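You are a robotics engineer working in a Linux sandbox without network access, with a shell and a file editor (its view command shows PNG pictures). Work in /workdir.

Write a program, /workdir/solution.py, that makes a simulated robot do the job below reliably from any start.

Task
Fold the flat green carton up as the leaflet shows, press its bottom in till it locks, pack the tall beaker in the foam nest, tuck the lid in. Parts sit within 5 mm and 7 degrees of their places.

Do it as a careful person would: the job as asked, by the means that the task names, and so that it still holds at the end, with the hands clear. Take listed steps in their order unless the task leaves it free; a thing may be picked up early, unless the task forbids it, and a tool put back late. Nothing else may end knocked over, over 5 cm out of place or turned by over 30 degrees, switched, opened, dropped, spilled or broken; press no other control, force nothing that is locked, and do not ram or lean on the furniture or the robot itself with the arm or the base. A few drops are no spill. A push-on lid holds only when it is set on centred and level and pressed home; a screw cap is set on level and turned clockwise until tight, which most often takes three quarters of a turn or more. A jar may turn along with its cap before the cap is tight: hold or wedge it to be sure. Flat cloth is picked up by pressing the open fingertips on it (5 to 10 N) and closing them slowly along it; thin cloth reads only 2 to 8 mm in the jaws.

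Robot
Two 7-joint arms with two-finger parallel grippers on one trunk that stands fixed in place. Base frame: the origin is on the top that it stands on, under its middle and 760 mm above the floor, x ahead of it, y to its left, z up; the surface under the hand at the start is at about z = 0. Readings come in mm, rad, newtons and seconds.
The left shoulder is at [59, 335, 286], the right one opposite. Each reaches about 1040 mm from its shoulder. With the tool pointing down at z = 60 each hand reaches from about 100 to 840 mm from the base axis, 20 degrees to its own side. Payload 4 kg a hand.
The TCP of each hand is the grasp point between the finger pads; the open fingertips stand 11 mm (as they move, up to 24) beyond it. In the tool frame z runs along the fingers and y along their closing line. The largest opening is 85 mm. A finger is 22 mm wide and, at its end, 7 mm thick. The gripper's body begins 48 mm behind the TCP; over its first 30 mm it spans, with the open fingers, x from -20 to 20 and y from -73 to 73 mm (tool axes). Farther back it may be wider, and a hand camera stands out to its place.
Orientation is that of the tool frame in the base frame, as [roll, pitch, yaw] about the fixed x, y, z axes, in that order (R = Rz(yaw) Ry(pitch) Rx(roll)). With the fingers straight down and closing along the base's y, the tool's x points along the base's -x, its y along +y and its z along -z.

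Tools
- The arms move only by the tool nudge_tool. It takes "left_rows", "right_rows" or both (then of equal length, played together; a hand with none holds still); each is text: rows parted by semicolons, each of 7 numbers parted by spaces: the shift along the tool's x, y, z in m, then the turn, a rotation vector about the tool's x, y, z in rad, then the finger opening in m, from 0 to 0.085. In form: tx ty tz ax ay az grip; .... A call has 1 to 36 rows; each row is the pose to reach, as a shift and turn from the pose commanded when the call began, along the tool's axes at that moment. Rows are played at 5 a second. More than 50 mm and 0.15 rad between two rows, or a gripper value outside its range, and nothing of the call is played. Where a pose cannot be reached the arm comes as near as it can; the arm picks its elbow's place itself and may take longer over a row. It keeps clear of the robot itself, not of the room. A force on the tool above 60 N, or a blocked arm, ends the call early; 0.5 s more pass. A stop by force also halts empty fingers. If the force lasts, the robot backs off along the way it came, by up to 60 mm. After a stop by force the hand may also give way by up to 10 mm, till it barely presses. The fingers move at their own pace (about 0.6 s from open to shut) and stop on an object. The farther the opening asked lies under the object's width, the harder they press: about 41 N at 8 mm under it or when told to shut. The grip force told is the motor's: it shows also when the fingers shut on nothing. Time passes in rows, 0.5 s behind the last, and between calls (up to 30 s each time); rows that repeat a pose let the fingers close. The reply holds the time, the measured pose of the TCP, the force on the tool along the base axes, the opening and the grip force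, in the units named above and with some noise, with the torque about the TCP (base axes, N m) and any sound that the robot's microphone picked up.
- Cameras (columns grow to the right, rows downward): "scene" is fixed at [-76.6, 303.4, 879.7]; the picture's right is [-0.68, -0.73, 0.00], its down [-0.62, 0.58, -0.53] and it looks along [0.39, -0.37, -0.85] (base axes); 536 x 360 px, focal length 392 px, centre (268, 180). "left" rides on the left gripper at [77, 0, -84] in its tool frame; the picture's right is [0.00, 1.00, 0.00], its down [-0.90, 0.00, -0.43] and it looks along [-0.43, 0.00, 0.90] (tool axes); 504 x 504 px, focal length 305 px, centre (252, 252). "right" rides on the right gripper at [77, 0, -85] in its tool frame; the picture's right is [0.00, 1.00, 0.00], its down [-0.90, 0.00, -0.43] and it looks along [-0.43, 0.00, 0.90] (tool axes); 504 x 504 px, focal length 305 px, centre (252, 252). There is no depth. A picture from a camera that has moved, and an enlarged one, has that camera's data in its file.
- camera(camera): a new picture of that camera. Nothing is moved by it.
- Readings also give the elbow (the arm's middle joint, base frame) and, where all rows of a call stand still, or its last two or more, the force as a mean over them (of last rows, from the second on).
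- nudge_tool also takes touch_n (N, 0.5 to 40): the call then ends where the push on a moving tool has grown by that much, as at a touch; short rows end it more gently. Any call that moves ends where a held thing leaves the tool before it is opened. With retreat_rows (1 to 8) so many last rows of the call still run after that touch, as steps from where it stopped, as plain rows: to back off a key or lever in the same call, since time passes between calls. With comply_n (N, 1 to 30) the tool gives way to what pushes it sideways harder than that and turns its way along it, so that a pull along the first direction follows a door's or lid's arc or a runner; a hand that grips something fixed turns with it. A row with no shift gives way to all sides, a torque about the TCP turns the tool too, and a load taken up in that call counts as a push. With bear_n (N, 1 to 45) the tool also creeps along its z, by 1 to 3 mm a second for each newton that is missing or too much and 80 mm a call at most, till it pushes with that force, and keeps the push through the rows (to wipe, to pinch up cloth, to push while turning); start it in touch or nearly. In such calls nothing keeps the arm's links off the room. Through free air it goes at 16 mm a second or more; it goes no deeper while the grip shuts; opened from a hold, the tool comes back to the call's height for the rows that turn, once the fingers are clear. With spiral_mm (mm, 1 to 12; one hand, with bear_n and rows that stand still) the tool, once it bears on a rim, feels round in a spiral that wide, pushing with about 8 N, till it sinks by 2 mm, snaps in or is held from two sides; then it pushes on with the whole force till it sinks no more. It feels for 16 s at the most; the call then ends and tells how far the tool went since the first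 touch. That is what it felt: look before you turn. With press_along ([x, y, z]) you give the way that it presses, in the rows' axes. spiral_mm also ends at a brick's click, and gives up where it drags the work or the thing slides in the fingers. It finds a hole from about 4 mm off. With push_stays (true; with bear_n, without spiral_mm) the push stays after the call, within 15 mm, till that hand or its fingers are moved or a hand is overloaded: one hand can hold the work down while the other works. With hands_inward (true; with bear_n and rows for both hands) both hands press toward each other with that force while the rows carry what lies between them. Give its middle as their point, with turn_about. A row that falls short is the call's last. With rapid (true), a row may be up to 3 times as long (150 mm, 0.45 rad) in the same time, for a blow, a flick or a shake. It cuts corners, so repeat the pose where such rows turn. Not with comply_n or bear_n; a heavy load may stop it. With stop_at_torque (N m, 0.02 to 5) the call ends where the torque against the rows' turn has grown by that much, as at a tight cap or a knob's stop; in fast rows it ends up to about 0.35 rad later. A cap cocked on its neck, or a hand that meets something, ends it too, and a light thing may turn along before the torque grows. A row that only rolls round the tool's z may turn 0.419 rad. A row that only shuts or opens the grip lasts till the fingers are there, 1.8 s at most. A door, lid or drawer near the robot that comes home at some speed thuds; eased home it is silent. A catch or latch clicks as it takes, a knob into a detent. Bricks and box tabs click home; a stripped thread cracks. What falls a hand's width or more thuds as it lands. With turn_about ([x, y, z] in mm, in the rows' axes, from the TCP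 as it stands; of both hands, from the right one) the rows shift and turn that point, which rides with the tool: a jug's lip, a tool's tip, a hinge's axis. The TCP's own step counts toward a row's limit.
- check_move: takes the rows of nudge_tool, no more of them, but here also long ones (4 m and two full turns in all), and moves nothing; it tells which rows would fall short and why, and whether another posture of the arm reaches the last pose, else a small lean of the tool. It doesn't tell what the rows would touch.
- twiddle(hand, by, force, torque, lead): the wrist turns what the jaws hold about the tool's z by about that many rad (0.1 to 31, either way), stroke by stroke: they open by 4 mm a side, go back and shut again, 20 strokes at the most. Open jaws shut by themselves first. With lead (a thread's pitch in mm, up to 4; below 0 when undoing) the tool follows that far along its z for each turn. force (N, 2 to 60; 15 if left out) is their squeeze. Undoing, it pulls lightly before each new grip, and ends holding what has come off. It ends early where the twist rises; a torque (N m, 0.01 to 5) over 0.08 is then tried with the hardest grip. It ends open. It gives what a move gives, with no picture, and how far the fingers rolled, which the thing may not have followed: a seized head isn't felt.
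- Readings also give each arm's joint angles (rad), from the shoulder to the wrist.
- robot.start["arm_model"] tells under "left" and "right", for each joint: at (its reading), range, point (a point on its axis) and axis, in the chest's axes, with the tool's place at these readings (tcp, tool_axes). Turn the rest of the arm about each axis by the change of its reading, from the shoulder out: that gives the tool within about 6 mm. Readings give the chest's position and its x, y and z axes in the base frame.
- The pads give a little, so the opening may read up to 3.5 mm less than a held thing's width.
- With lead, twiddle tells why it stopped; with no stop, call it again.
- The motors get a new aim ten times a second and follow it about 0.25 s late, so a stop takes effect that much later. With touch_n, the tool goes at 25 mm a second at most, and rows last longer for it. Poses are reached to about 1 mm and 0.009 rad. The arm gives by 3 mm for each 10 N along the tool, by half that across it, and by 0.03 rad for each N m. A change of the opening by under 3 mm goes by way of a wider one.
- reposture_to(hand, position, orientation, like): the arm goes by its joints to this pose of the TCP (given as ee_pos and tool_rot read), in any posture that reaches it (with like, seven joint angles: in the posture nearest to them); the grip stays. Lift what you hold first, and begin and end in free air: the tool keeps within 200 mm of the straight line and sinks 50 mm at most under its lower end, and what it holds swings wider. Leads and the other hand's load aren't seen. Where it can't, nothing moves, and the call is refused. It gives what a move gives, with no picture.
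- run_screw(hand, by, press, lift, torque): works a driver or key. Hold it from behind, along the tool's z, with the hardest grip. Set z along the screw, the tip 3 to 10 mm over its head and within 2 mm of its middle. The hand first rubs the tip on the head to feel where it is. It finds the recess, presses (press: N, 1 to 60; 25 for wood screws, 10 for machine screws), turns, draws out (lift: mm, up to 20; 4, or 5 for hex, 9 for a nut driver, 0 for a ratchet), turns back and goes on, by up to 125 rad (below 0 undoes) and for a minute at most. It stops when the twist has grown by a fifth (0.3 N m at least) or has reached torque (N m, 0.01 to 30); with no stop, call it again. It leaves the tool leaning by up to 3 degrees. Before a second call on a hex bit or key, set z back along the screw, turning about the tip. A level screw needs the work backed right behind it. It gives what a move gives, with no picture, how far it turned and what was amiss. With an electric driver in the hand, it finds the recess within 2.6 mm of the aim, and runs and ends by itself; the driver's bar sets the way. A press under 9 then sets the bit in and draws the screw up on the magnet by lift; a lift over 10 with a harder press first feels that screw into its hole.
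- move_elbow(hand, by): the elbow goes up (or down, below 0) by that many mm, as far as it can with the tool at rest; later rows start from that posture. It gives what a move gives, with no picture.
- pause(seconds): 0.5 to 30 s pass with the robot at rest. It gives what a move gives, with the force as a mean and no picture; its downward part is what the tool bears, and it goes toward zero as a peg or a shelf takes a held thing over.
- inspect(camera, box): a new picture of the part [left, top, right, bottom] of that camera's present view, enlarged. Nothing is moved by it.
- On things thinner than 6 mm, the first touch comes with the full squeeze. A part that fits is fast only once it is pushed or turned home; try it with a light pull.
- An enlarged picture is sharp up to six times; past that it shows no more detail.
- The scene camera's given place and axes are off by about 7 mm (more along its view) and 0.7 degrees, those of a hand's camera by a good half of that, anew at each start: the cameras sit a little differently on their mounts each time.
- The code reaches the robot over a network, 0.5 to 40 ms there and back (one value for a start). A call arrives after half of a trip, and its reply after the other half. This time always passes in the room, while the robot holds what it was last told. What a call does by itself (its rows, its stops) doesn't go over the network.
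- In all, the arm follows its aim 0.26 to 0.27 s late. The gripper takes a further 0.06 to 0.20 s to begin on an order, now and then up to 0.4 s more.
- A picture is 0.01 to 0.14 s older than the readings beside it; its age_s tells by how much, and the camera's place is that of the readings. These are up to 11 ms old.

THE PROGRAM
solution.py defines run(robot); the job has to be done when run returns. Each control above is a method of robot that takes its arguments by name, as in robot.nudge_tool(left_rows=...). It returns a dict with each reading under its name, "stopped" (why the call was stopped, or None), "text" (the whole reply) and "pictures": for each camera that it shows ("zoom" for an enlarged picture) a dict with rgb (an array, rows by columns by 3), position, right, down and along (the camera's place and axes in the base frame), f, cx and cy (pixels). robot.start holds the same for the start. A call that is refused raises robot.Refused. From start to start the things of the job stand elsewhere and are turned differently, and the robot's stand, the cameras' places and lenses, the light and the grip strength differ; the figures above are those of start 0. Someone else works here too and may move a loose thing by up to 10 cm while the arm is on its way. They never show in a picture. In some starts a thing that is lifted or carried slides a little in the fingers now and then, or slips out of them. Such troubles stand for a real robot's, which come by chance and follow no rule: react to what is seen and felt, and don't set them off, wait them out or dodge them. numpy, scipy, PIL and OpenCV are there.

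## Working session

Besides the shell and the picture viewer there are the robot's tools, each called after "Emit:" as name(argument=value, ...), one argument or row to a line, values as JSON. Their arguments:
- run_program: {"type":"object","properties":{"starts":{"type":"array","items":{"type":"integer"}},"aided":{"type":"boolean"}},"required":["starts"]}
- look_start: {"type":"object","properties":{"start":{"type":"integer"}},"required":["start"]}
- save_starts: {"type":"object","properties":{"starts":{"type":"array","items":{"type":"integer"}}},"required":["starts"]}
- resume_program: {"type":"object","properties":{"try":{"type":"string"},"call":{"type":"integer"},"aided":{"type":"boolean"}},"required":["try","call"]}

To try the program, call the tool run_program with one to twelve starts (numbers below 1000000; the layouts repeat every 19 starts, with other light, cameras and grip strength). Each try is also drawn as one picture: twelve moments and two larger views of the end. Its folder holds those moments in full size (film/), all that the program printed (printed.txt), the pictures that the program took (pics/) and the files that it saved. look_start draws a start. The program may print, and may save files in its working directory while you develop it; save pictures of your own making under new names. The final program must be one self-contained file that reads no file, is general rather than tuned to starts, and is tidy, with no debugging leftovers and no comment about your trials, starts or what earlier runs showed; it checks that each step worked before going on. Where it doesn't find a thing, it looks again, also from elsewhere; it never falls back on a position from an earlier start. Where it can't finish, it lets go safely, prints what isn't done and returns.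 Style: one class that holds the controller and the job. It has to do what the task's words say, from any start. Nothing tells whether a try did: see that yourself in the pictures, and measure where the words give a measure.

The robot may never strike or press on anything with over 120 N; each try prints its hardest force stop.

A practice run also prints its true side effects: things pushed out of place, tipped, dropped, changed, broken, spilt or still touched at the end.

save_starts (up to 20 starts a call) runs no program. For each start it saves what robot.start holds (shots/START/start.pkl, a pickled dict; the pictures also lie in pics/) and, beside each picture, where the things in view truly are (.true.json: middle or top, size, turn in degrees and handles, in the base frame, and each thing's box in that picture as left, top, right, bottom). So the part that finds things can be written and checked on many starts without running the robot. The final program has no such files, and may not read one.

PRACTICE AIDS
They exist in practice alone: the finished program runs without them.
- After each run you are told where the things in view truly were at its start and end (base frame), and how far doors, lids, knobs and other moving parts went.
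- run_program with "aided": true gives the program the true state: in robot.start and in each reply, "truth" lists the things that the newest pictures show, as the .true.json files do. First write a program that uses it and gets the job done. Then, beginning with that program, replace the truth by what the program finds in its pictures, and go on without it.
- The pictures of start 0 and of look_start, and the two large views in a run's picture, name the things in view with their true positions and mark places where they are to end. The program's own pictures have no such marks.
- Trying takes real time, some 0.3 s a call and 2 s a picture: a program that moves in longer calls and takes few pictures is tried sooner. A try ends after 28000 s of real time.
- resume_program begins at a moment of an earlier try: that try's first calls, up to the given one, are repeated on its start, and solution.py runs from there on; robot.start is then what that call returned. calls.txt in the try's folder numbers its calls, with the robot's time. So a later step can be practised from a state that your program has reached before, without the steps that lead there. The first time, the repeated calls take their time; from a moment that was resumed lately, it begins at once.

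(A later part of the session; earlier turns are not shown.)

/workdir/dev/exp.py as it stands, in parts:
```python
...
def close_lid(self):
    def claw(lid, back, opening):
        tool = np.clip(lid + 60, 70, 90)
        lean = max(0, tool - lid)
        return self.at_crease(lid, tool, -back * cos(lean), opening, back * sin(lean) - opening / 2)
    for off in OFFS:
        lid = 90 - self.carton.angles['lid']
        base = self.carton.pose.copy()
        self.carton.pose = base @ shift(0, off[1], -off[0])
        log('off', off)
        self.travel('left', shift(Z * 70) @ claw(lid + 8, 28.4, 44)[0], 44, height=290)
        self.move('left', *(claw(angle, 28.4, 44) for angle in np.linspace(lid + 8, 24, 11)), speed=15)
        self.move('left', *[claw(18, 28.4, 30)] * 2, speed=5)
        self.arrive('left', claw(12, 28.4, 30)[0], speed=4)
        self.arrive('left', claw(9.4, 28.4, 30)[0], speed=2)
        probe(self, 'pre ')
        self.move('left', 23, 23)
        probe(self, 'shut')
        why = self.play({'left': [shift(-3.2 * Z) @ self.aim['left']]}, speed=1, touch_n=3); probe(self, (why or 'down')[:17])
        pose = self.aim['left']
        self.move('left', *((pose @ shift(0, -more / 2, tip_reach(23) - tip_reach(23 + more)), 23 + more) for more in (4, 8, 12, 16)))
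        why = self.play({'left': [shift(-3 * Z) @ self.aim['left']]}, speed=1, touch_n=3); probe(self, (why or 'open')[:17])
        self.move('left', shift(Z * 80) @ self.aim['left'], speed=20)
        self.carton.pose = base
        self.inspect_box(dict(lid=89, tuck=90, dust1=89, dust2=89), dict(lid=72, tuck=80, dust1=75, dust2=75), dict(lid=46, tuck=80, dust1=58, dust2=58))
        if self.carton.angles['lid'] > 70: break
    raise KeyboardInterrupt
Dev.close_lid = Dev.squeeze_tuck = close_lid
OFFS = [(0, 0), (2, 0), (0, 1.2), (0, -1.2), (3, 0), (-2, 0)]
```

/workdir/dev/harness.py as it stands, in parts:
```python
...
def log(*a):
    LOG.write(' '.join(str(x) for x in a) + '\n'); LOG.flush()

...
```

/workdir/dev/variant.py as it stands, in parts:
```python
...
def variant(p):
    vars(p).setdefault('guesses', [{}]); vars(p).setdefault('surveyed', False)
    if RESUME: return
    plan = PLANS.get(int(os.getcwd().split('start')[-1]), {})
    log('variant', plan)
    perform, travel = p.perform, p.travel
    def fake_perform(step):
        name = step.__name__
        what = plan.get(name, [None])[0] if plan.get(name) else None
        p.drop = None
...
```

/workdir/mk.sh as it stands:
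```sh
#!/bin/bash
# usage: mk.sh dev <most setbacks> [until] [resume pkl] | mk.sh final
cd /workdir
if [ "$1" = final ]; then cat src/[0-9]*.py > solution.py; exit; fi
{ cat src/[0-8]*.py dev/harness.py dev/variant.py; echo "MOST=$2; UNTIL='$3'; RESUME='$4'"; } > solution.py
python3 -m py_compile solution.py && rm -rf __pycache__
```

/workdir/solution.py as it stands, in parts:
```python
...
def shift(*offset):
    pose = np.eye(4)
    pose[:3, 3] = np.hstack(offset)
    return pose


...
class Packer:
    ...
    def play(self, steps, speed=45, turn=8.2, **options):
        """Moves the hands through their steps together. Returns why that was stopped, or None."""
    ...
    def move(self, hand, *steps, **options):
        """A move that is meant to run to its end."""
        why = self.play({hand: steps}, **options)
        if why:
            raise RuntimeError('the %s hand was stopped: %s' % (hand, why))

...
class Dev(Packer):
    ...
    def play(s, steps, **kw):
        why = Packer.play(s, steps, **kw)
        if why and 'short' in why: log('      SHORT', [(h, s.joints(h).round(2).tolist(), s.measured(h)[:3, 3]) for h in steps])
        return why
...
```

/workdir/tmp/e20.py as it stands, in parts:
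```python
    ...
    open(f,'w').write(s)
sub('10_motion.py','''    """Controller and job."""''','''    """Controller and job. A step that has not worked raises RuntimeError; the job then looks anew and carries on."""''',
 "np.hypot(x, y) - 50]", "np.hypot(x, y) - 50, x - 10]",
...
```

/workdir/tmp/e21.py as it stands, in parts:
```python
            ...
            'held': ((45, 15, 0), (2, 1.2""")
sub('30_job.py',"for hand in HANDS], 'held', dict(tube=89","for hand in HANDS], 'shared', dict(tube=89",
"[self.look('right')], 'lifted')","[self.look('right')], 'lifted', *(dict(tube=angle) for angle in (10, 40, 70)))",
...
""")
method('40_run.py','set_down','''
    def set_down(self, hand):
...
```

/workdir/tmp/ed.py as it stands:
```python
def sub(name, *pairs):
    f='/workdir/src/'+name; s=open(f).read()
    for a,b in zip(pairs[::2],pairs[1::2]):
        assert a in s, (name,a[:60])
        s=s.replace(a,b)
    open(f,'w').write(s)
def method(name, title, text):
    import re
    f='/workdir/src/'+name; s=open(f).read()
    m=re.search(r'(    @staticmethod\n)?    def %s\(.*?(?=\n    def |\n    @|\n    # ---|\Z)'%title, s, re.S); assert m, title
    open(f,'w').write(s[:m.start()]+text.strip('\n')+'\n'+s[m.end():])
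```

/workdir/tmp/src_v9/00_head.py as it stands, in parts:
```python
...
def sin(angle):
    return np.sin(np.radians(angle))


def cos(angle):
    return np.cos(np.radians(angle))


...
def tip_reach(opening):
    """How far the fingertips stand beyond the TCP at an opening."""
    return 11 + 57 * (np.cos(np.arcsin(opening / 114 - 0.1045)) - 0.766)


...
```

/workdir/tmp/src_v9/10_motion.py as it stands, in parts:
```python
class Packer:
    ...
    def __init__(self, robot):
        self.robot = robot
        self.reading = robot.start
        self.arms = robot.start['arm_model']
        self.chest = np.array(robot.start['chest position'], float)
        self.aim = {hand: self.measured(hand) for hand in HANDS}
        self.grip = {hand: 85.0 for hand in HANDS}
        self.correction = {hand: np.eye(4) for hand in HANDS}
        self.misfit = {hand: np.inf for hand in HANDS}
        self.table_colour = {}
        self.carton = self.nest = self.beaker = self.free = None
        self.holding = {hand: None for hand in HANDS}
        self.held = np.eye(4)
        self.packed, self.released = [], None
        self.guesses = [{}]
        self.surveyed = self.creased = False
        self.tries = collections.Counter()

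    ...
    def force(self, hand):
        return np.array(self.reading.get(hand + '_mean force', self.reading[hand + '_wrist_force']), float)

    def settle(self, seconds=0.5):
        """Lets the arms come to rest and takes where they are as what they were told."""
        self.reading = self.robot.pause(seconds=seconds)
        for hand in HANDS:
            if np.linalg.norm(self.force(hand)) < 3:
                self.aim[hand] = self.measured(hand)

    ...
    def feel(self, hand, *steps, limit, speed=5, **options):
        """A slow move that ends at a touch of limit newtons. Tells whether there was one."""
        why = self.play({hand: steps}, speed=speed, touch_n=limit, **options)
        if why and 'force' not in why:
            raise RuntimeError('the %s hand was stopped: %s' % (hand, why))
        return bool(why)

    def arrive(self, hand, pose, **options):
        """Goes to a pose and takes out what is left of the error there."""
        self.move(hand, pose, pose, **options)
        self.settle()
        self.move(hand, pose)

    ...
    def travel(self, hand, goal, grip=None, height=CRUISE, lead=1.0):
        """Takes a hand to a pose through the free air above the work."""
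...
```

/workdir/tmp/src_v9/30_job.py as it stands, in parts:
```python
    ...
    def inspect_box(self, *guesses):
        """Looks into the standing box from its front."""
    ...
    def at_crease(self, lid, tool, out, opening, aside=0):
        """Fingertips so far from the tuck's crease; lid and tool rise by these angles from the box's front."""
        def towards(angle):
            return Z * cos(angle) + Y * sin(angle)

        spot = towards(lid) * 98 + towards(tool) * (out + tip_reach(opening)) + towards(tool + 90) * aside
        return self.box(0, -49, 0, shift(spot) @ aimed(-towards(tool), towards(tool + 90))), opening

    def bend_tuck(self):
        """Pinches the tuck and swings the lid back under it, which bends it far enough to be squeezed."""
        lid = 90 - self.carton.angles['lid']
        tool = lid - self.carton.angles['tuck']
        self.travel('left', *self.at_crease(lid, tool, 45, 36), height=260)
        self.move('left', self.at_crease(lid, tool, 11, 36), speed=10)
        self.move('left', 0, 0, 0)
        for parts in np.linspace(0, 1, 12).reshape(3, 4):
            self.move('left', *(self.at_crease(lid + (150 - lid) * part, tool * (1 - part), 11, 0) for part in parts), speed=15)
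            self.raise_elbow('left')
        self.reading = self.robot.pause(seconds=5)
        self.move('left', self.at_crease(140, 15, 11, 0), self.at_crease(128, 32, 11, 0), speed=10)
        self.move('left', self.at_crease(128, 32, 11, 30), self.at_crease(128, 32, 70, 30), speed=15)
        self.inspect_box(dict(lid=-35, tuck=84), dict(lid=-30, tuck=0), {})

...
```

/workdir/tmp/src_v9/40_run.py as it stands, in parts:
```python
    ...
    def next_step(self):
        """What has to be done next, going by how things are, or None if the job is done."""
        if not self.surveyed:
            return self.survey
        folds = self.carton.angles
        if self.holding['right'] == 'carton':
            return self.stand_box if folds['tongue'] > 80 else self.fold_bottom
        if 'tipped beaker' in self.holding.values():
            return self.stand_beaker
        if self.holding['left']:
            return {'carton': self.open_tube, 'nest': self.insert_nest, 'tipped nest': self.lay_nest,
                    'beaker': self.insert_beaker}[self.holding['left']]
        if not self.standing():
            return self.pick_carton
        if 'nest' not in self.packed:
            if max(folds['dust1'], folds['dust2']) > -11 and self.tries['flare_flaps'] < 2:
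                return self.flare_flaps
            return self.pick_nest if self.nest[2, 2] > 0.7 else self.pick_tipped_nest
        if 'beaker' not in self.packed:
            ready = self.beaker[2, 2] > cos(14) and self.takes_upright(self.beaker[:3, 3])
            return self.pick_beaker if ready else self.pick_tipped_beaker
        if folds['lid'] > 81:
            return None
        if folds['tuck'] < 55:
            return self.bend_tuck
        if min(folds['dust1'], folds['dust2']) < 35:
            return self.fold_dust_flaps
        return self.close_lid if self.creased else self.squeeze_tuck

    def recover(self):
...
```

Emit:
resume_program(
  try="063_start6006",
  call=207,
  aided=true,
)

```text
start 6006: the program ran to its end; ended at 415 s after 24 calls; force stops 0; side effects: none; picture: runs/068_start6006/film.png
truly, at the start (base frame, mm): green beaker carton middle [291.0, 129.0, 0.0], turned 38.0 degrees; foam nest middle [257.0, -135.0, 32.0], turned 76.0 degrees; tall beaker middle [418.0, -169.0, 54.0], turned -132.0 degrees; tuck flap middle [607.0, 113.0, 235.0], turned to 63.0 degrees (shut 90.0, open 0.0); front wall middle [611.0, 113.0, 178.0], turned to 89.9 degrees (shut 0.0, open 90.0); lid middle [660.0, 113.0, 242.0], turned to 87.2 degrees (shut 90.0, open -15.0); other side wall middle [661.0, 167.0, 180.0], turned to 89.9 degrees (shut 0.0, open 90.0); tuck flap middle [613.0, 117.0, 111.0], turned to 58.0 degrees (shut 90.0, open 0.0); tuck flap middle [620.0, 235.0, 133.0], turned to 86.0 degrees (shut 90.0, open 0.0); notched bottom flap middle [641.0, 113.0, 122.0], turned to 89.9 degrees (shut 90.0, open 0.0); other side wall middle [666.0, 51.0, 179.0], turned to 89.9 degrees (shut 0.0, open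 90.0); second dust flap middle [663.0, 31.0, 242.0], turned to 80.0 degrees (shut 90.0, open 0.0); tuck flap middle [620.0, -4.0, 267.0], turned to 87.0 degrees (shut 90.0, open 0.0); front wall middle [616.0, -4.0, 178.0], turned to 89.9 degrees (shut 0.0, open 90.0); first dust flap middle [665.0, 199.0, 121.0], turned to 84.5 degrees (shut 90.0, open 0.0); tuck flap middle [622.0, -121.0, 270.0], turned to 78.0 degrees (shut 90.0, open 0.0)
truly, at the end (base frame, mm): green beaker carton lid middle [385.0, 166.0, 124.0], turned to 84.6 degrees (shut 90.0, open 0.0); green beaker carton tuck flap middle [388.0, 215.0, 119.0], turned to 93.6 degrees (shut 90.0, open 0.0); green beaker carton first dust flap middle [350.0, 172.0, 120.0], turned to 86.8 degrees (shut 90.0, open 0.0); tuck flap middle [607.0, 113.0, 235.0], turned to 63.0 degrees (shut 90.0, open 0.0); green beaker carton front wall middle [386.0, 216.0, 58.0], turned to 89.1 degrees (shut 90.0, open 4.0); green beaker carton side wall middle [330.0, 170.0, 59.0], turned to 89.1 degrees (shut 90.0, open 4.0); front wall middle [611.0, 113.0, 178.0], turned to 89.9 degrees (shut 0.0, open 90.0); lid middle [660.0, 113.0, 242.0], turned to 87.2 degrees (shut 90.0, open -15.0); tuck flap middle [620.0, -4.0, 267.0], turned to 87.0 degrees (shut 90.0, open 0.0); tuck flap middle [613.0, 117.0, 111.0], turned to 58.0 degrees (shut 90.0, open 0.0); gift carton blank middle [400.0, 375.0, 38.0], turned -90.0 degrees; second dust flap middle [663.0, 31.0, 242.0], turned to 80.0 degrees (shut 90.0, open 0.0); notched bottom flap middle [641.0, 113.0, 122.0], turned to 89.9 degrees (shut 90.0, open 0.0); lid middle [465.0, 324.0, 12.0], turned to 2.4 degrees (shut 90.0, open -15.0); gift carton blank middle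 [360.0, 354.0, 15.0], turned -106.0 degrees; front wall middle [616.0, -4.0, 178.0], turned to 89.9 degrees (shut 0.0, open 90.0)
truly, parts that move: tuck flap turns from 90 (shut) to 0 (open) degrees: 63 at the start, 63 to 63 on the way, 63 at the end; front wall turns from 0 (shut) to 90 (open) degrees: 89.9 at the start, 89.9 to 89.9 on the way, 89.9 at the end; lid turns from 90 (shut) to -15 (open) degrees: 87.2 at the start, 2.4 to 87.2 on the way, 87.2 at the end; other side wall turns from 0 (shut) to 90 (open) degrees: 89.9 at the start, 89.9 to 89.9 on the way, 89.9 at the end; tuck flap turns from 90 (shut) to 0 (open) degrees: 58 at the start, 58 to 58 on the way, 58 at the end; tuck flap turns from 90 (shut) to 0 (open) degrees: 86 at the start, 86 to 86 on the way, 86 at the end; notched bottom flap turns from 90 (shut) to 0 (open) degrees: 89.9 at the start, 89.9 to 89.9 on the way, 89.9 at the end; other side wall turns from 0 (shut) to 90 (open) degrees: 89.9 at the start, 89.9 to 89.9 on the way, 89.9 at the end
```

```bash
cd /workdir; sed -E 's/cart standing.*moved/mv/; s/dust.=[-0-9()]+ //g' runs/068_start6006/log.txt | cut -c1-100 | grep -v "^None\|ELBOW"
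```

```text
close_lid call 207 t 369.3
off (0, 0)
  P pre  78.8 94.1 83.5 83.9 218.0 F [-0.7  0.3]
  P shut 80.3 104.1 84.3 84.7 217.0 F [1.2 2.2]
  P down 82.4 103.7 85.5 85.8 217.0 F [1.2 2.5]
  P stopped in row 3  84.6 93.6 86.8 87.0 216.0 F [-0.1  0.4]
    see c229 mv [-0.  0. -2.] err [-0.7  0.9  0.7] [ 0.  0. -0.] lid=84 tuck=93
    closed c229 t399 hook2=90 lid=85 notched=90 tube=89 tuck=94 ([382.0, 117.0, 60.0], 177.0, 90) F 
    end nest beaker c231 t415 lid=85 tube=89 tuck=94 ([382.0, 117.0, 60.0], 177.0, 90) F [-0.  -0.1 
FINISHED 414.8
```

```bash
cd /workdir
python3 - <<'EOF'
p='/workdir/dev/exp.py'; s=open(p).read()
a=s.index("        pose = self.aim['left']"); b=s.index("        self.move('left', shift(Z * 80)")
s=s[:a]+"        self.move('left', shift(10 * Z) @ self.aim['left'], claw(24, 25, 44), speed=4)\n"+s[b:]
s=s.replace("OFFS = [(0, 0), (2, 0), (0, 1.2), (0, -1.2), (3, 0), (-2, 0)]","OFFS = [(2, 0), (-2, 0), (0, 1.2), (0, -1.2), (-3, 0), (3, 0)]").replace("28.4","28")
open(p,'w').write(s)
EOF
./mk.sh dev 1 '' 063_start6006/ckpt_207_squeeze_tuck.pkl; cat dev/exp.py >> solution.py
```

```text
(no output)
```

Emit:
resume_program(
  try="063_start6006",
  call=207,
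  aided=true,
)

```text
start 6006: the program ran to its end; ended at 394 s after 18 calls; force stops 0; side effects: none; picture: runs/069_start6006/film.png
truly, at the start (base frame, mm): green beaker carton middle [291.0, 129.0, 0.0], turned 38.0 degrees; foam nest middle [257.0, -135.0, 32.0], turned 76.0 degrees; tall beaker middle [418.0, -169.0, 54.0], turned -132.0 degrees; tuck flap middle [607.0, 113.0, 235.0], turned to 63.0 degrees (shut 90.0, open 0.0); front wall middle [611.0, 113.0, 178.0], turned to 89.9 degrees (shut 0.0, open 90.0); lid middle [660.0, 113.0, 242.0], turned to 87.2 degrees (shut 90.0, open -15.0); other side wall middle [661.0, 167.0, 180.0], turned to 89.9 degrees (shut 0.0, open 90.0); tuck flap middle [613.0, 117.0, 111.0], turned to 58.0 degrees (shut 90.0, open 0.0); tuck flap middle [620.0, 235.0, 133.0], turned to 86.0 degrees (shut 90.0, open 0.0); notched bottom flap middle [641.0, 113.0, 122.0], turned to 89.9 degrees (shut 90.0, open 0.0); other side wall middle [666.0, 51.0, 179.0], turned to 89.9 degrees (shut 0.0, open 90.0); second dust flap middle [663.0, 31.0, 242.0], turned to 80.0 degrees (shut 90.0, open 0.0); tuck flap middle [620.0, -4.0, 267.0], turned to 87.0 degrees (shut 90.0, open 0.0); front wall middle [616.0, -4.0, 178.0], turned to 89.9 degrees (shut 0.0, open 90.0); first dust flap middle [665.0, 199.0, 121.0], turned to 84.5 degrees (shut 90.0, open 0.0); tuck flap middle [622.0, -121.0, 270.0], turned to 78.0 degrees (shut 90.0, open 0.0)
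truly, at the end (base frame, mm): foam nest middle [386.0, 164.0, 27.0], turned -1.0 degrees; green beaker carton tuck flap middle [386.0, 193.0, 181.0], turned to 86.4 degrees (shut 90.0, open 0.0); green beaker carton lid middle [384.0, 150.0, 154.0], turned to 46.1 degrees (shut 90.0, open 0.0); green beaker carton first dust flap middle [347.0, 169.0, 129.0], turned to 57.7 degrees (shut 90.0, open 0.0); green beaker carton second dust flap middle [421.0, 165.0, 129.0], turned to 59.7 degrees (shut 90.0, open 0.0); green beaker carton front wall middle [386.0, 214.0, 58.0], turned to 89.0 degrees (shut 90.0, open 4.0); green beaker carton side wall middle [330.0, 167.0, 59.0], turned to 89.0 degrees (shut 90.0, open 4.0); green beaker carton other side wall middle [439.0, 162.0, 59.0], turned to 89.0 degrees (shut 90.0, open 4.0); second hooked bottom flap middle [323.0, 353.0, 38.0], turned to 3.6 degrees (shut 90.0, open 0.0); gift carton blank middle [400.0, 375.0, 38.0], turned -90.0 degrees; green beaker carton notched bottom flap middle [384.0, 185.0, 3.0], turned to 89.8 degrees (shut 90.0, open 0.0); gift carton blank middle [373.0, 368.0, 30.0], turned -98.0 degrees; gift carton blank middle [387.0, 373.0, 33.0], turned -93.0 degrees; bottom tongue flap middle [315.0, 374.0, 40.0], turned to -3.5 degrees (shut 90.0, open 0.0); second hooked bottom flap middle [309.0, 357.0, 31.0], turned to 2.5 degrees (shut 90.0, open 0.0); gift carton blank middle [360.0, 354.0, 15.0], turned -106.0 degrees
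truly, parts that move: tuck flap turns from 90 (shut) to 0 (open) degrees: 63 at the start, 63 to 63 on the way, 63 at the end; front wall turns from 0 (shut) to 90 (open) degrees: 89.9 at the start, 89.9 to 89.9 on the way, 89.9 at the end; lid turns from 90 (shut) to -15 (open) degrees: 87.2 at the start, 2.4 to 87.2 on the way, 2.4 at the end; other side wall turns from 0 (shut) to 90 (open) degrees: 89.9 at the start, 89.9 to 89.9 on the way, 89.9 at the end; tuck flap turns from 90 (shut) to 0 (open) degrees: 58 at the start, 58 to 58 on the way, 58 at the end; tuck flap turns from 90 (shut) to 0 (open) degrees: 86 at the start, 86 to 86 on the way, 86 at the end; notched bottom flap turns from 90 (shut) to 0 (open) degrees: 89.9 at the start, 89.9 to 89.9 on the way, 89.9 at the end; other side wall turns from 0 (shut) to 90 (open) degrees: 89.9 at the start, 89.9 to 89.9 on the way, 89.9 at the end
close lid: the left hand was stopped: stopped in row 3 (left hand): the held thing left the tool; the commanded pose is now the measured one
```

```bash
cd /workdir; sed -E 's/cart standing.*moved/mv/; s/dust.=[-0-9()]+ //g' runs/069_start6006/log.txt | cut -c1-80 | grep -v "^None\|ELBOW"
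```

```text
close_lid call 207 t 369.3
off (2, 0)
  P pre  78.4 98.4 83.3 83.7 218.0 F [0.7 0.3]
  P shut 79.6 104.7 84.0 87.0 216.0 F [1.2 1.9]
  P down 82.1 103.5 85.3 85.6 214.0 F [0. 2.]
      call 222 nudge_tool ['stopped in row 3 (left hand): the held thing left th
SETBACK c223 the left hand was stopped: stopped in row 3 (left hand): the held t
    fail nest beaker c223 t390 hook2=90 lid=80 notched=90 tube=89 tuck=94 ([383.
    after c223 t390 hook2=90 lid=80 notched=90 tube=89 tuck=94 ([383.0, 115.0, 6
recover call 223 t 390.3
    after c225 t394 lid=46 notched=90 tube=89 tuck=86 ([383.0, 115.0, 60.0], 177
survey call 225 t 393.7
    end nest beaker c225 t394 lid=46 notched=90 tube=89 tuck=86 ([383.0, 115.0, 
UNFINISHED 393.7
```

```bash
cd /workdir; python3 - <<'EOF'
p='/workdir/dev/exp.py'; s=open(p).read()
s=s.replace("        self.move('left', shift(10 * Z) @ self.aim['left'], claw(24, 25, 44), speed=4)\n","        self.play({'left': [shift(10 * Z) @ self.aim['left']]}, speed=4); self.play({'left': [claw(24, 25, 44)]}, speed=4)\n")
s=s.replace("[(2, 0), (-2, 0), (0, 1.2), (0, -1.2), (-3, 0), (3, 0)]","[(-2, 0), (0, 1.2), (0, -1.2), (-3, 0), (3, 0)]")
open(p,'w').write(s)
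EOF
./mk.sh dev 1 '' 063_start6006/ckpt_207_squeeze_tuck.pkl; cat dev/exp.py >> solution.py
```

```text
(no output)
```

Emit:
resume_program(
  try="063_start6006",
  call=207,
  aided=true,
)

```text
start 6006: the program ran to its end; ended at 505 s after 95 calls; force stops 0; side effects: none; picture: runs/070_start6006/film.png
truly, at the start (base frame, mm): green beaker carton middle [291.0, 129.0, 0.0], turned 38.0 degrees; foam nest middle [257.0, -135.0, 32.0], turned 76.0 degrees; tall beaker middle [418.0, -169.0, 54.0], turned -132.0 degrees; tuck flap middle [607.0, 113.0, 235.0], turned to 63.0 degrees (shut 90.0, open 0.0); front wall middle [611.0, 113.0, 178.0], turned to 89.9 degrees (shut 0.0, open 90.0); lid middle [660.0, 113.0, 242.0], turned to 87.2 degrees (shut 90.0, open -15.0); other side wall middle [661.0, 167.0, 180.0], turned to 89.9 degrees (shut 0.0, open 90.0); tuck flap middle [613.0, 117.0, 111.0], turned to 58.0 degrees (shut 90.0, open 0.0); tuck flap middle [620.0, 235.0, 133.0], turned to 86.0 degrees (shut 90.0, open 0.0); notched bottom flap middle [641.0, 113.0, 122.0], turned to 89.9 degrees (shut 90.0, open 0.0); other side wall middle [666.0, 51.0, 179.0], turned to 89.9 degrees (shut 0.0, open 90.0); second dust flap middle [663.0, 31.0, 242.0], turned to 80.0 degrees (shut 90.0, open 0.0); tuck flap middle [620.0, -4.0, 267.0], turned to 87.0 degrees (shut 90.0, open 0.0); front wall middle [616.0, -4.0, 178.0], turned to 89.9 degrees (shut 0.0, open 90.0); first dust flap middle [665.0, 199.0, 121.0], turned to 84.5 degrees (shut 90.0, open 0.0); tuck flap middle [622.0, -121.0, 270.0], turned to 78.0 degrees (shut 90.0, open 0.0)
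truly, at the end (base frame, mm): foam nest middle [386.0, 163.0, 27.0], turned -2.0 degrees; green beaker carton tuck flap middle [386.0, 193.0, 180.0], turned to 86.6 degrees (shut 90.0, open 0.0); green beaker carton lid middle [384.0, 150.0, 153.0], turned to 47.1 degrees (shut 90.0, open 0.0); green beaker carton first dust flap middle [347.0, 169.0, 129.0], turned to 59.0 degrees (shut 90.0, open 0.0); green beaker carton second dust flap middle [421.0, 165.0, 129.0], turned to 60.8 degrees (shut 90.0, open 0.0); green beaker carton front wall middle [386.0, 213.0, 58.0], turned to 89.0 degrees (shut 90.0, open 4.0); green beaker carton side wall middle [330.0, 167.0, 59.0], turned to 89.0 degrees (shut 90.0, open 4.0); green beaker carton other side wall middle [439.0, 161.0, 59.0], turned to 89.0 degrees (shut 90.0, open 4.0); green beaker carton notched bottom flap middle [384.0, 184.0, 3.0], turned to 89.8 degrees (shut 90.0, open 0.0); second hooked bottom flap middle [323.0, 353.0, 38.0], turned to 3.6 degrees (shut 90.0, open 0.0); gift carton blank middle [400.0, 375.0, 38.0], turned -90.0 degrees; gift carton blank middle [373.0, 368.0, 30.0], turned -98.0 degrees; gift carton blank middle [387.0, 373.0, 33.0], turned -93.0 degrees; second hooked bottom flap middle [309.0, 357.0, 31.0], turned to 2.5 degrees (shut 90.0, open 0.0); bottom tongue flap middle [315.0, 374.0, 40.0], turned to -3.5 degrees (shut 90.0, open 0.0); gift carton blank middle [360.0, 354.0, 15.0], turned -106.0 degrees
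truly, parts that move: tuck flap turns from 90 (shut) to 0 (open) degrees: 63 at the start, 63 to 63 on the way, 63 at the end; front wall turns from 0 (shut) to 90 (open) degrees: 89.9 at the start, 89.9 to 89.9 on the way, 89.9 at the end; lid turns from 90 (shut) to -15 (open) degrees: 87.2 at the start, 2.4 to 87.2 on the way, 2.4 at the end; other side wall turns from 0 (shut) to 90 (open) degrees: 89.9 at the start, 89.9 to 89.9 on the way, 89.9 at the end; tuck flap turns from 90 (shut) to 0 (open) degrees: 58 at the start, 58 to 58 on the way, 58 at the end; tuck flap turns from 90 (shut) to 0 (open) degrees: 86 at the start, 86 to 86 on the way, 86 at the end; notched bottom flap turns from 90 (shut) to 0 (open) degrees: 89.9 at the start, 89.9 to 89.9 on the way, 89.9 at the end; other side wall turns from 0 (shut) to 90 (open) degrees: 89.9 at the start, 89.9 to 89.9 on the way, 89.9 at the end
close lid: the left hand was stopped: stopped in row 2 (left hand): the held thing left the tool; the commanded pose is now the measured one
```

```bash
cd /workdir; sed -E 's/cart standing.*moved/mv/; s/dust.=[-0-9()]+ //g' runs/070_start6006/log.txt | cut -c1-80 | grep -v "^None\|ELBOW\|  call"
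```

```text
close_lid call 207 t 369.3
off (-2, 0)
  P pre  78.7 86.4 83.4 83.8 218.0 F [ 0.2 -0.6]
  P shut 80.4 96.3 84.4 84.7 218.0 F [0.1 0.2]
  P down 82.6 100.2 85.6 85.9 218.0 F [-0.3 -0.5]
    see c227 mv [-0. -0. -1.] err [-1.1  0.9  0.1] [ 0. -0. -0.] lid=46 tuck=80(
off (0, 1.2)
  P pre  77.7 93.0 82.8 83.2 218.0 F [-0.4  0.3]
  P shut 80.3 103.8 84.3 84.7 217.0 F [0.5 1. ]
  P down 82.5 103.4 85.6 85.8 216.0 F [0.7 0. ]
    see c247 mv [ 1.  0. -2.] err [ 0.2  1.  -0.1] [ 0.  1. -0.] lid=46 tuck=79(
off (0, -1.2)
  P pre  79.6 92.9 83.9 84.3 216.0 F [-0.4  0.4]
  P shut 80.8 95.3 84.6 84.9 214.0 F [1.  1.2]
  P down 84.1 98.8 86.5 86.7 214.0 F [0.1 0.7]
    see c267 mv [-0.  0. -2.] err [-0.   1.  -0.2] [ 0.  0. -0.] lid=47 tuck=79(
off (-3, 0)
  P pre  78.6 86.3 83.4 83.7 214.0 F [-0.3  0.9]
  P shut 80.7 92.8 84.6 84.9 214.0 F [-0.2  0.1]
  P stopped in row 4  80.9 94.5 84.7 85.0 213.0 F [0.3 0.9]
    see c288 mv [ 1. -0. -0.] err [0.6 1.  0.4] [ 1.  1. -0.] lid=47 tuck=80(86)
off (3, 0)
  P pre  78.1 105.0 83.1 83.5 213.0 F [ 1.  -0.3]
SETBACK c300 the left hand was stopped: stopped in row 2 (left hand): the held t
    fail nest beaker c300 t501 hook2=90 lid=80 notched=90 tube=89 tuck=130 ([383
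    after c300 t501 hook2=90 lid=80 notched=90 tube=89 tuck=130 ([383.0, 114.0, 
recover call 300 t 501.1
    after c302 t505 lid=47 notched=90 tube=89 tuck=87 ([382.0, 114.0, 60.0], 177
survey call 302 t 504.7
    end nest beaker c302 t505 lid=47 notched=90 tube=89 tuck=87 ([382.0, 114.0, 
UNFINISHED 504.7
```

```bash
cd /workdir; grep -h "  call" runs/068_start6006/log.txt runs/070_start6006/log.txt | cut -c1-130
python3 - <<'EOF'
import sys; sys.path.insert(0,'tmp')
from ed import *
method('30_job.py','squeeze_tuck','@@@')
sub('30_job.py','@@@\n\n','')
method('30_job.py','close_lid','''
    def claw(self, lid, opening):
        """The rear fingertip on the lid, which rises by this angle, and the front one before the tuck."""
        tool = np.clip(lid + 60, 70, 90)
        lean = max(0, tool - lid)
        return self.at_crease(lid, tool, -28 * cos(lean), opening, 28 * sin(lean) - opening / 2)

    def steer_tuck(self):
        """Nips the tuck inward where its edge is past the dust flaps but still over the rim, and lowers it.

        Tells whether it went in freely. The hand ends open, its rear finger still on the lid."""
        self.move('left', *[self.claw(18, 30)] * 2, speed=5)
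        for angle in (12, 9.4):
            self.arrive('left', self.claw(angle, 30)[0], speed=3)
        caught = self.play({'left': [23, 23]})
        caught = caught or self.play({'left': [shift(-3.2 * Z) @ self.aim['left']]}, speed=1, touch_n=3)
        self.play({'left': [(self.aim['left'] @ shift(0, (23 - wide) / 2, tip_reach(23) - tip_reach(wide)), wide)
                            for wide in (27, 31, 35, 39, 39)]})
        return not caught

    def close_lid(self):
        """Pushes the lid over, steers the tuck in behind the front wall and presses it home."""
        lid = 90 - self.carton.angles['lid']
        self.travel('left', shift(Z * 70) @ self.claw(lid + 8, 44)[0], 44, height=290)
        self.move('left', *(self.claw(angle, 44) for angle in np.linspace(lid + 8, 24, 11)), speed=15)
        home, pressed = self.claw(0, 39)[0], False
        if self.steer_tuck():
            self.feel('left', shift(-8 * Z) @ home, limit=6, speed=2)
            self.settle(4)
            pressed = (self.aim['left'] - home)[2, 3] < 1.5
            log('    press', (self.aim['left'] - home)[2, 3], self.force('left'))
        self.move('left', (shift(Z * 80) @ self.aim['left'], 44), speed=20)
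        self.inspect_box(dict(lid=89, tuck=90, dust1=89, dust2=89), dict(lid=72, tuck=80, dust1=75, dust2=75),
                         dict(lid=48, tuck=78, dust1=60, dust2=60))
        self.closed = pressed and self.carton.angles['lid'] > 81
        if not self.closed:
            print('close lid: the tuck did not go in')
''')
sub('30_job.py',"which bends it far enough to be squeezed.","so that it stays folded about square.")
sub('10_motion.py','self.surveyed = self.creased = False','self.surveyed = self.closed = False')
sub('40_run.py',"if folds['lid'] > 81:","if self.closed:","        if min(folds['dust1'], folds['dust2']) < 35:\n            return self.fold_dust_flaps\n        return self.close_lid if self.creased else self.squeeze_tuck\n","        return self.fold_dust_flaps if min(folds['dust1'], folds['dust2']) < 35 else self.close_lid\n")
EOF
grep -n "creased\|squeeze" src/*.py; sed -i "s/vars(p).setdefault('surveyed', False)/vars(p).setdefault('surveyed', False); vars(p).setdefault('closed', False)/" dev/variant.py; ./mk.sh dev 3 '' 063_start6006/ckpt_207_squeeze_tuck.pkl
```

```text
      call 299 nudge_tool ['stopped in row 2 (left hand): the held thing left the tool; the commanded pose is now the measured one
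```

Emit:
resume_program(
  try="063_start6006",
  call=207,
  aided=true,
)

```text
start 6006: the program ran to its end; ended at 420 s after 21 calls; force stops 0; side effects: none; picture: runs/071_start6006/film.png
truly, at the start (base frame, mm): green beaker carton middle [291.0, 129.0, 0.0], turned 38.0 degrees; foam nest middle [257.0, -135.0, 32.0], turned 76.0 degrees; tall beaker middle [418.0, -169.0, 54.0], turned -132.0 degrees; tuck flap middle [607.0, 113.0, 235.0], turned to 63.0 degrees (shut 90.0, open 0.0); front wall middle [611.0, 113.0, 178.0], turned to 89.9 degrees (shut 0.0, open 90.0); lid middle [660.0, 113.0, 242.0], turned to 87.2 degrees (shut 90.0, open -15.0); other side wall middle [661.0, 167.0, 180.0], turned to 89.9 degrees (shut 0.0, open 90.0); tuck flap middle [613.0, 117.0, 111.0], turned to 58.0 degrees (shut 90.0, open 0.0); tuck flap middle [620.0, 235.0, 133.0], turned to 86.0 degrees (shut 90.0, open 0.0); notched bottom flap middle [641.0, 113.0, 122.0], turned to 89.9 degrees (shut 90.0, open 0.0); other side wall middle [666.0, 51.0, 179.0], turned to 89.9 degrees (shut 0.0, open 90.0); second dust flap middle [663.0, 31.0, 242.0], turned to 80.0 degrees (shut 90.0, open 0.0); tuck flap middle [620.0, -4.0, 267.0], turned to 87.0 degrees (shut 90.0, open 0.0); front wall middle [616.0, -4.0, 178.0], turned to 89.9 degrees (shut 0.0, open 90.0); first dust flap middle [665.0, 199.0, 121.0], turned to 84.5 degrees (shut 90.0, open 0.0); tuck flap middle [622.0, -121.0, 270.0], turned to 78.0 degrees (shut 90.0, open 0.0)
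truly, at the end (base frame, mm): green beaker carton lid middle [386.0, 166.0, 120.0], turned to 90.1 degrees (shut 90.0, open 0.0); green beaker carton first dust flap middle [351.0, 172.0, 119.0], turned to 90.0 degrees (shut 90.0, open 0.0); green beaker carton tuck flap middle [388.0, 215.0, 110.0], turned to 89.4 degrees (shut 90.0, open 0.0); tuck flap middle [607.0, 113.0, 235.0], turned to 63.0 degrees (shut 90.0, open 0.0); green beaker carton front wall middle [387.0, 216.0, 58.0], turned to 89.3 degrees (shut 90.0, open 4.0); green beaker carton side wall middle [331.0, 169.0, 59.0], turned to 89.3 degrees (shut 90.0, open 4.0); front wall middle [611.0, 113.0, 178.0], turned to 89.9 degrees (shut 0.0, open 90.0); lid middle [660.0, 113.0, 242.0], turned to 87.2 degrees (shut 90.0, open -15.0); tuck flap middle [620.0, -4.0, 267.0], turned to 87.0 degrees (shut 90.0, open 0.0); tuck flap middle [613.0, 117.0, 111.0], turned to 58.0 degrees (shut 90.0, open 0.0); gift carton blank middle [400.0, 375.0, 38.0], turned -90.0 degrees; second dust flap middle [663.0, 31.0, 242.0], turned to 80.0 degrees (shut 90.0, open 0.0); notched bottom flap middle [641.0, 113.0, 122.0], turned to 89.9 degrees (shut 90.0, open 0.0); lid middle [465.0, 324.0, 12.0], turned to 2.4 degrees (shut 90.0, open -15.0); front wall middle [616.0, -4.0, 178.0], turned to 89.9 degrees (shut 0.0, open 90.0); gift carton blank middle [360.0, 354.0, 15.0], turned -106.0 degrees
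truly, parts that move: tuck flap turns from 90 (shut) to 0 (open) degrees: 63 at the start, 63 to 63 on the way, 63 at the end; front wall turns from 0 (shut) to 90 (open) degrees: 89.9 at the start, 89.9 to 89.9 on the way, 89.9 at the end; lid turns from 90 (shut) to -15 (open) degrees: 87.2 at the start, 87.2 to 87.2 on the way, 87.2 at the end; other side wall turns from 0 (shut) to 90 (open) degrees: 89.9 at the start, 89.9 to 89.9 on the way, 89.9 at the end; tuck flap turns from 90 (shut) to 0 (open) degrees: 58 at the start, 58 to 58 on the way, 58 at the end; tuck flap turns from 90 (shut) to 0 (open) degrees: 86 at the start, 86 to 86 on the way, 86 at the end; notched bottom flap turns from 90 (shut) to 0 (open) degrees: 89.9 at the start, 89.9 to 89.9 on the way, 89.9 at the end; other side wall turns from 0 (shut) to 90 (open) degrees: 89.9 at the start, 89.9 to 89.9 on the way, 89.9 at the end
```

```bash
cd /workdir; cut -c1-170 runs/071_start6006/log.txt | grep -v "^None\|ELBOW"
```

```text
close_lid call 207 t 369.3
    press -2.584138978519661 [-0.4 -0.2  1. ]
    see c226 cart standing 0.91/56 0.91/57 0.90/56 moved [-0.  0. -3.] err [0.4 0.9 0.1] [ 0.  1. -0.] dust1=75(90) dust2=75(90) lid=86 tuck=80(89)
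    after c226 t404 dust1=90 dust2=90 lid=90 tube=89 tuck=89 ([383.0, 117.0, 60.0], 177.0, 90) F [ 0.1 -0.1  0.1] [ 0.1 -0.  -0.2] op 85.2 84.7
    closed c226 t404 dust1=90 dust2=90 lid=90 tube=89 tuck=89 ([383.0, 117.0, 60.0], 177.0, 90) F [ 0.1 -0.1  0.1] [ 0.1 -0.  -0.2] op 85.2 84.7
    end nest beaker c228 t420 dust1=90 dust2=90 lid=90 tube=89 tuck=89 ([383.0, 117.0, 60.0], 177.0, 90) F [-0.1  0.  -0. ] [ 0.  0. -0.] op 85.2 84.7 ('nest', [387.0, 16
FINISHED 419.7
```

```bash
cd /workdir; python3 - <<'EOF'
import sys; sys.path.insert(0,'tmp')
from ed import *
sub('30_job.py',"            log('    press', (self.aim['left'] - home)[2, 3], self.force('left'))\n","","pressed = (self.aim['left'] - home)[2, 3] < 1.5","pressed = self.aim['left'][2, 3] < home[2, 3]","shift(-8 * Z) @ home, limit=6","shift(-8 * Z) @ home, limit=8")
EOF
cp -r src tmp/src_v10; awk 'length>120{print FILENAME":"FNR": "$0}' src/*.py | sed 's/^src\///; s/:  */: /'; sed -n '/def box_spots/,/def box(self/p' src/30_job.py
```

```text
10_motion.py:16: FOOTPRINT = np.array([(-152, 178), (-42, 178), (-42, 103), (55, 103), (55, -126), (-126, -126), (-152, -110)], float)
10_motion.py:228: self.reading = self.robot.reposture_to(**goal, like=np.clip(self.posture(hand, pose)[0], -3.04, 3.04).tolist())
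10_motion.py:257: found += [('box', self.box(across, front, 0)[:3, 3], 34, 165) for across in (-34, 34) for front in (-22, 22)]
20_sight.py:93: return np.r_[self.triangulate(views, poses, tracks)[1][seen].ravel(), 0.05 * x[:3], 0.15 * x[3:6], 2 * x[6:]]
20_sight.py:145: return 5 * cv2.distanceTransform(cv2.morphologyEx(np.uint8(bare), cv2.MORPH_CLOSE, np.ones((3, 3))), cv2.DIST_L2, 5)
25_fit.py:7: for before, turn, after in ((54, 180 - angles['tube'], 49), (49, angles['tube'], 54), (54, 180 - angles['tube'], 49)):
25_fit.py:11: for wall, name, hinge in zip(walls, ('notched', 'hook1', 'tongue', 'hook2'), (58.4, 58.8, 59.3, 58.8))]
25_fit.py:22: nearest, shade, label = np.zeros((size, size), np.float32), np.zeros((size, size), np.float32), np.full((size, size), -1)
25_fit.py:34: mask = cv2.fillPoly(np.zeros(label[part].shape, np.uint8), [np.int32((pixels - [left, top]) * 16)], 1, shift=4)
25_fit.py:52: return [(thing.pose @ shift(22.8 * Z), SHAPES['nest'], (1, 0)), (thing.pose @ shift(23 * Z), SHAPES['hole'], (0, 0))]
25_fit.py:97: return model(frame @ shift(change[:3]) @ spin(change[3:]) @ inverse(frame) @ thing.pose, {**thing.angles, **folds})
25_fit.py:149: cv2.blur(view.clear, (91, 91), borderType=cv2.BORDER_CONSTANT), project(view, spot + height * Z))[0])[:4]
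25_fit.py:155: tries.append(self.snap(kind, self.varied(thing, shift(thing.pose[:3, 3]), spread, {}), np.zeros(6), near))
27_see.py:42: pose = placed(beaker.pose[:3, 3], aimed(unit(axis * [1, 1, 0]) * np.sqrt(1 - rise ** 2) + rise * Z, X + Y + Z))
27_see.py:53: pixels = project(view, carried(beaker.pose, np.arange(18, 28)[:, None, None] * RING + np.sign(facing) * 46 * Z))
27_see.py:78: return max((self.measure(kind, guess, views, frame, np.multiply(spread, scale), loose) for guess in guesses),
27_see.py:103: 'standing': ((0, -60, -49), (3, 0.3, 4, 0.3, 2, 0.3), 0.5, dict(tube=0.5, dust1=8, dust2=8, lid=8, tuck=8))}[state]
27_see.py:135: [self.box(across, front, up)[:3, 3] for across in range(-44, 45)])))) for front, up in ((-39, -71), (-49, -20)))
27_see.py:138: seen = self.measure('mouth', model(pose), [view], shift(pose[:3, 3]), (2, 2, 2, 0.3, 0.3, 0.3)).support > 0.3
30_job.py:245: for notched, one, other in ((95, 90, 90), (120, 90, 150), (95, 40, 90), (95, 90, 40))))
30_job.py:277: self.move('right', *(self.lifted('right', shift(-back * Y) @ above, 200 + back, 708) for back in (120, 80, 40, 0)),
30_job.py:286: self.move('right', free, 50, placed(free[:3, 3] + 30 * Z, lean @ free), placed(free[:3, 3] + 95 * Z, lean @ free),
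30_job.py:379: self.feel('left', over(-0.5, 24.5, 6), over(3.5, 23.5, 6), over(3, 14, 6), over(0.5, 4, 2), over(0, -8, 0), limit=4, speed=3)
30_job.py:408: options = [(abs(slant - 45) + 3 * max(0, slant - 60) + 15 * (roll < 0), self.tipped_grip(slant, roll), (slant, roll))
30_job.py:427: for k in [k for k in np.argsort(costs) if self.takes_upright(spots[k])][:40] for yaw in range(0, 360, 30)]
30_job.py:447: options = [(0.05 * angle_between(downward(yaw)[:3, 0], Y), self.beaker_grip(yaw), yaw) for yaw in range(0, 360, 30)]
30_job.py:503: self.move('left', *(self.at_crease(lid + (150 - lid) * part, tool * (1 - part), 11, 0) for part in parts), speed=15)
40_run.py:32: """After a setback the empty hands back off and rise. Unless the carton is held, the table is looked over anew."""
    def box_spots(self, spots):
        """Looks at the table once more and gives each spot a cost as a place for the box."""
        self.travel('left', self.viewpoint(np.array([385, 185, 0]), (0, -0.35, -1), downward(90)[:3, 1], 440), 85)
        self.settle()
        free = np.minimum(self.free, self.free_table([self.look('left')], glare=0.85))
        footprint = np.array([(x, y, 0) for x in np.linspace(-56, 56, 15) for y in np.linspace(-51, 51, 15)])
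        room = self.room(free, spots[:, None] + footprint).min(1)
        costs = 0.05 * abs(spots - [385, 210, 0]).sum(1) - np.minimum(room, 40) - 4 * np.minimum(room, 10)
        for thing in (self.nest, self.beaker):
            costs += 0.5 * np.maximum(0, 180 - np.linalg.norm((spots - thing[:3, 3])[:, :2], axis=1))
        return costs

    def stand_box(self):
        """Sets the box down on bare table, its front to the left."""
        held = inverse(self.carton.pose) @ self.aim['right']
        spots = np.array([(x, y, 0) for x in range(340, 401, 15) for y in range(65, 290, 5)], float)
        boxes = [shift(spot + [0, 49, 60.5]) @ aimed(Y, Z) for spot in spots]
        options = [(cost, shift(Z * 15) @ box @ held, box) for cost, box in zip(self.box_spots(spots), boxes)]
        above, box = self.choose('right', options, 0, wanted=0.1)
        self.travel('left', shift(Y * (box[1, 3] - 250)) @ self.PARK['left'], 85, height=400)
        self.travel('right', placed((350, min(20, box[1, 3] - 170), 390), above), lead=0.35)
        self.move('right', *(self.lifted('right', shift(-back * Y) @ above, 200 + back, 708) for back in (120, 80, 40, 0)),
                  speed=30)
        self.arrive('right', above, speed=20)
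        self.feel('right', shift(-20 * Z) @ above, limit=2, speed=3)
        self.holding['right'] = None
        self.carton.pose = box
        self.move('right', 16, 16)
        free = shift(14 * X) @ self.aim['right']
        lean = spin(unit(np.cross(Z, self.shoulder('right') - free[:3, 3])) * 14)
        self.move('right', free, 50, placed(free[:3, 3] + 30 * Z, lean @ free), placed(free[:3, 3] + 95 * Z, lean @ free),
                  placed(free[:3, 3] + 170 * Z, lean @ lean @ free), speed=15, turn=5)
        self.travel('right', self.PARK['right'], 85, height=380)
        self.carton.angles.update(tube=90, notched=90, hook1=90, hook2=90, tongue=90, dust1=-8)
        self.inspect_box()

    # ------------------------------------------------------------------ packing

    def box(self, across, front, up, turn=None):
```

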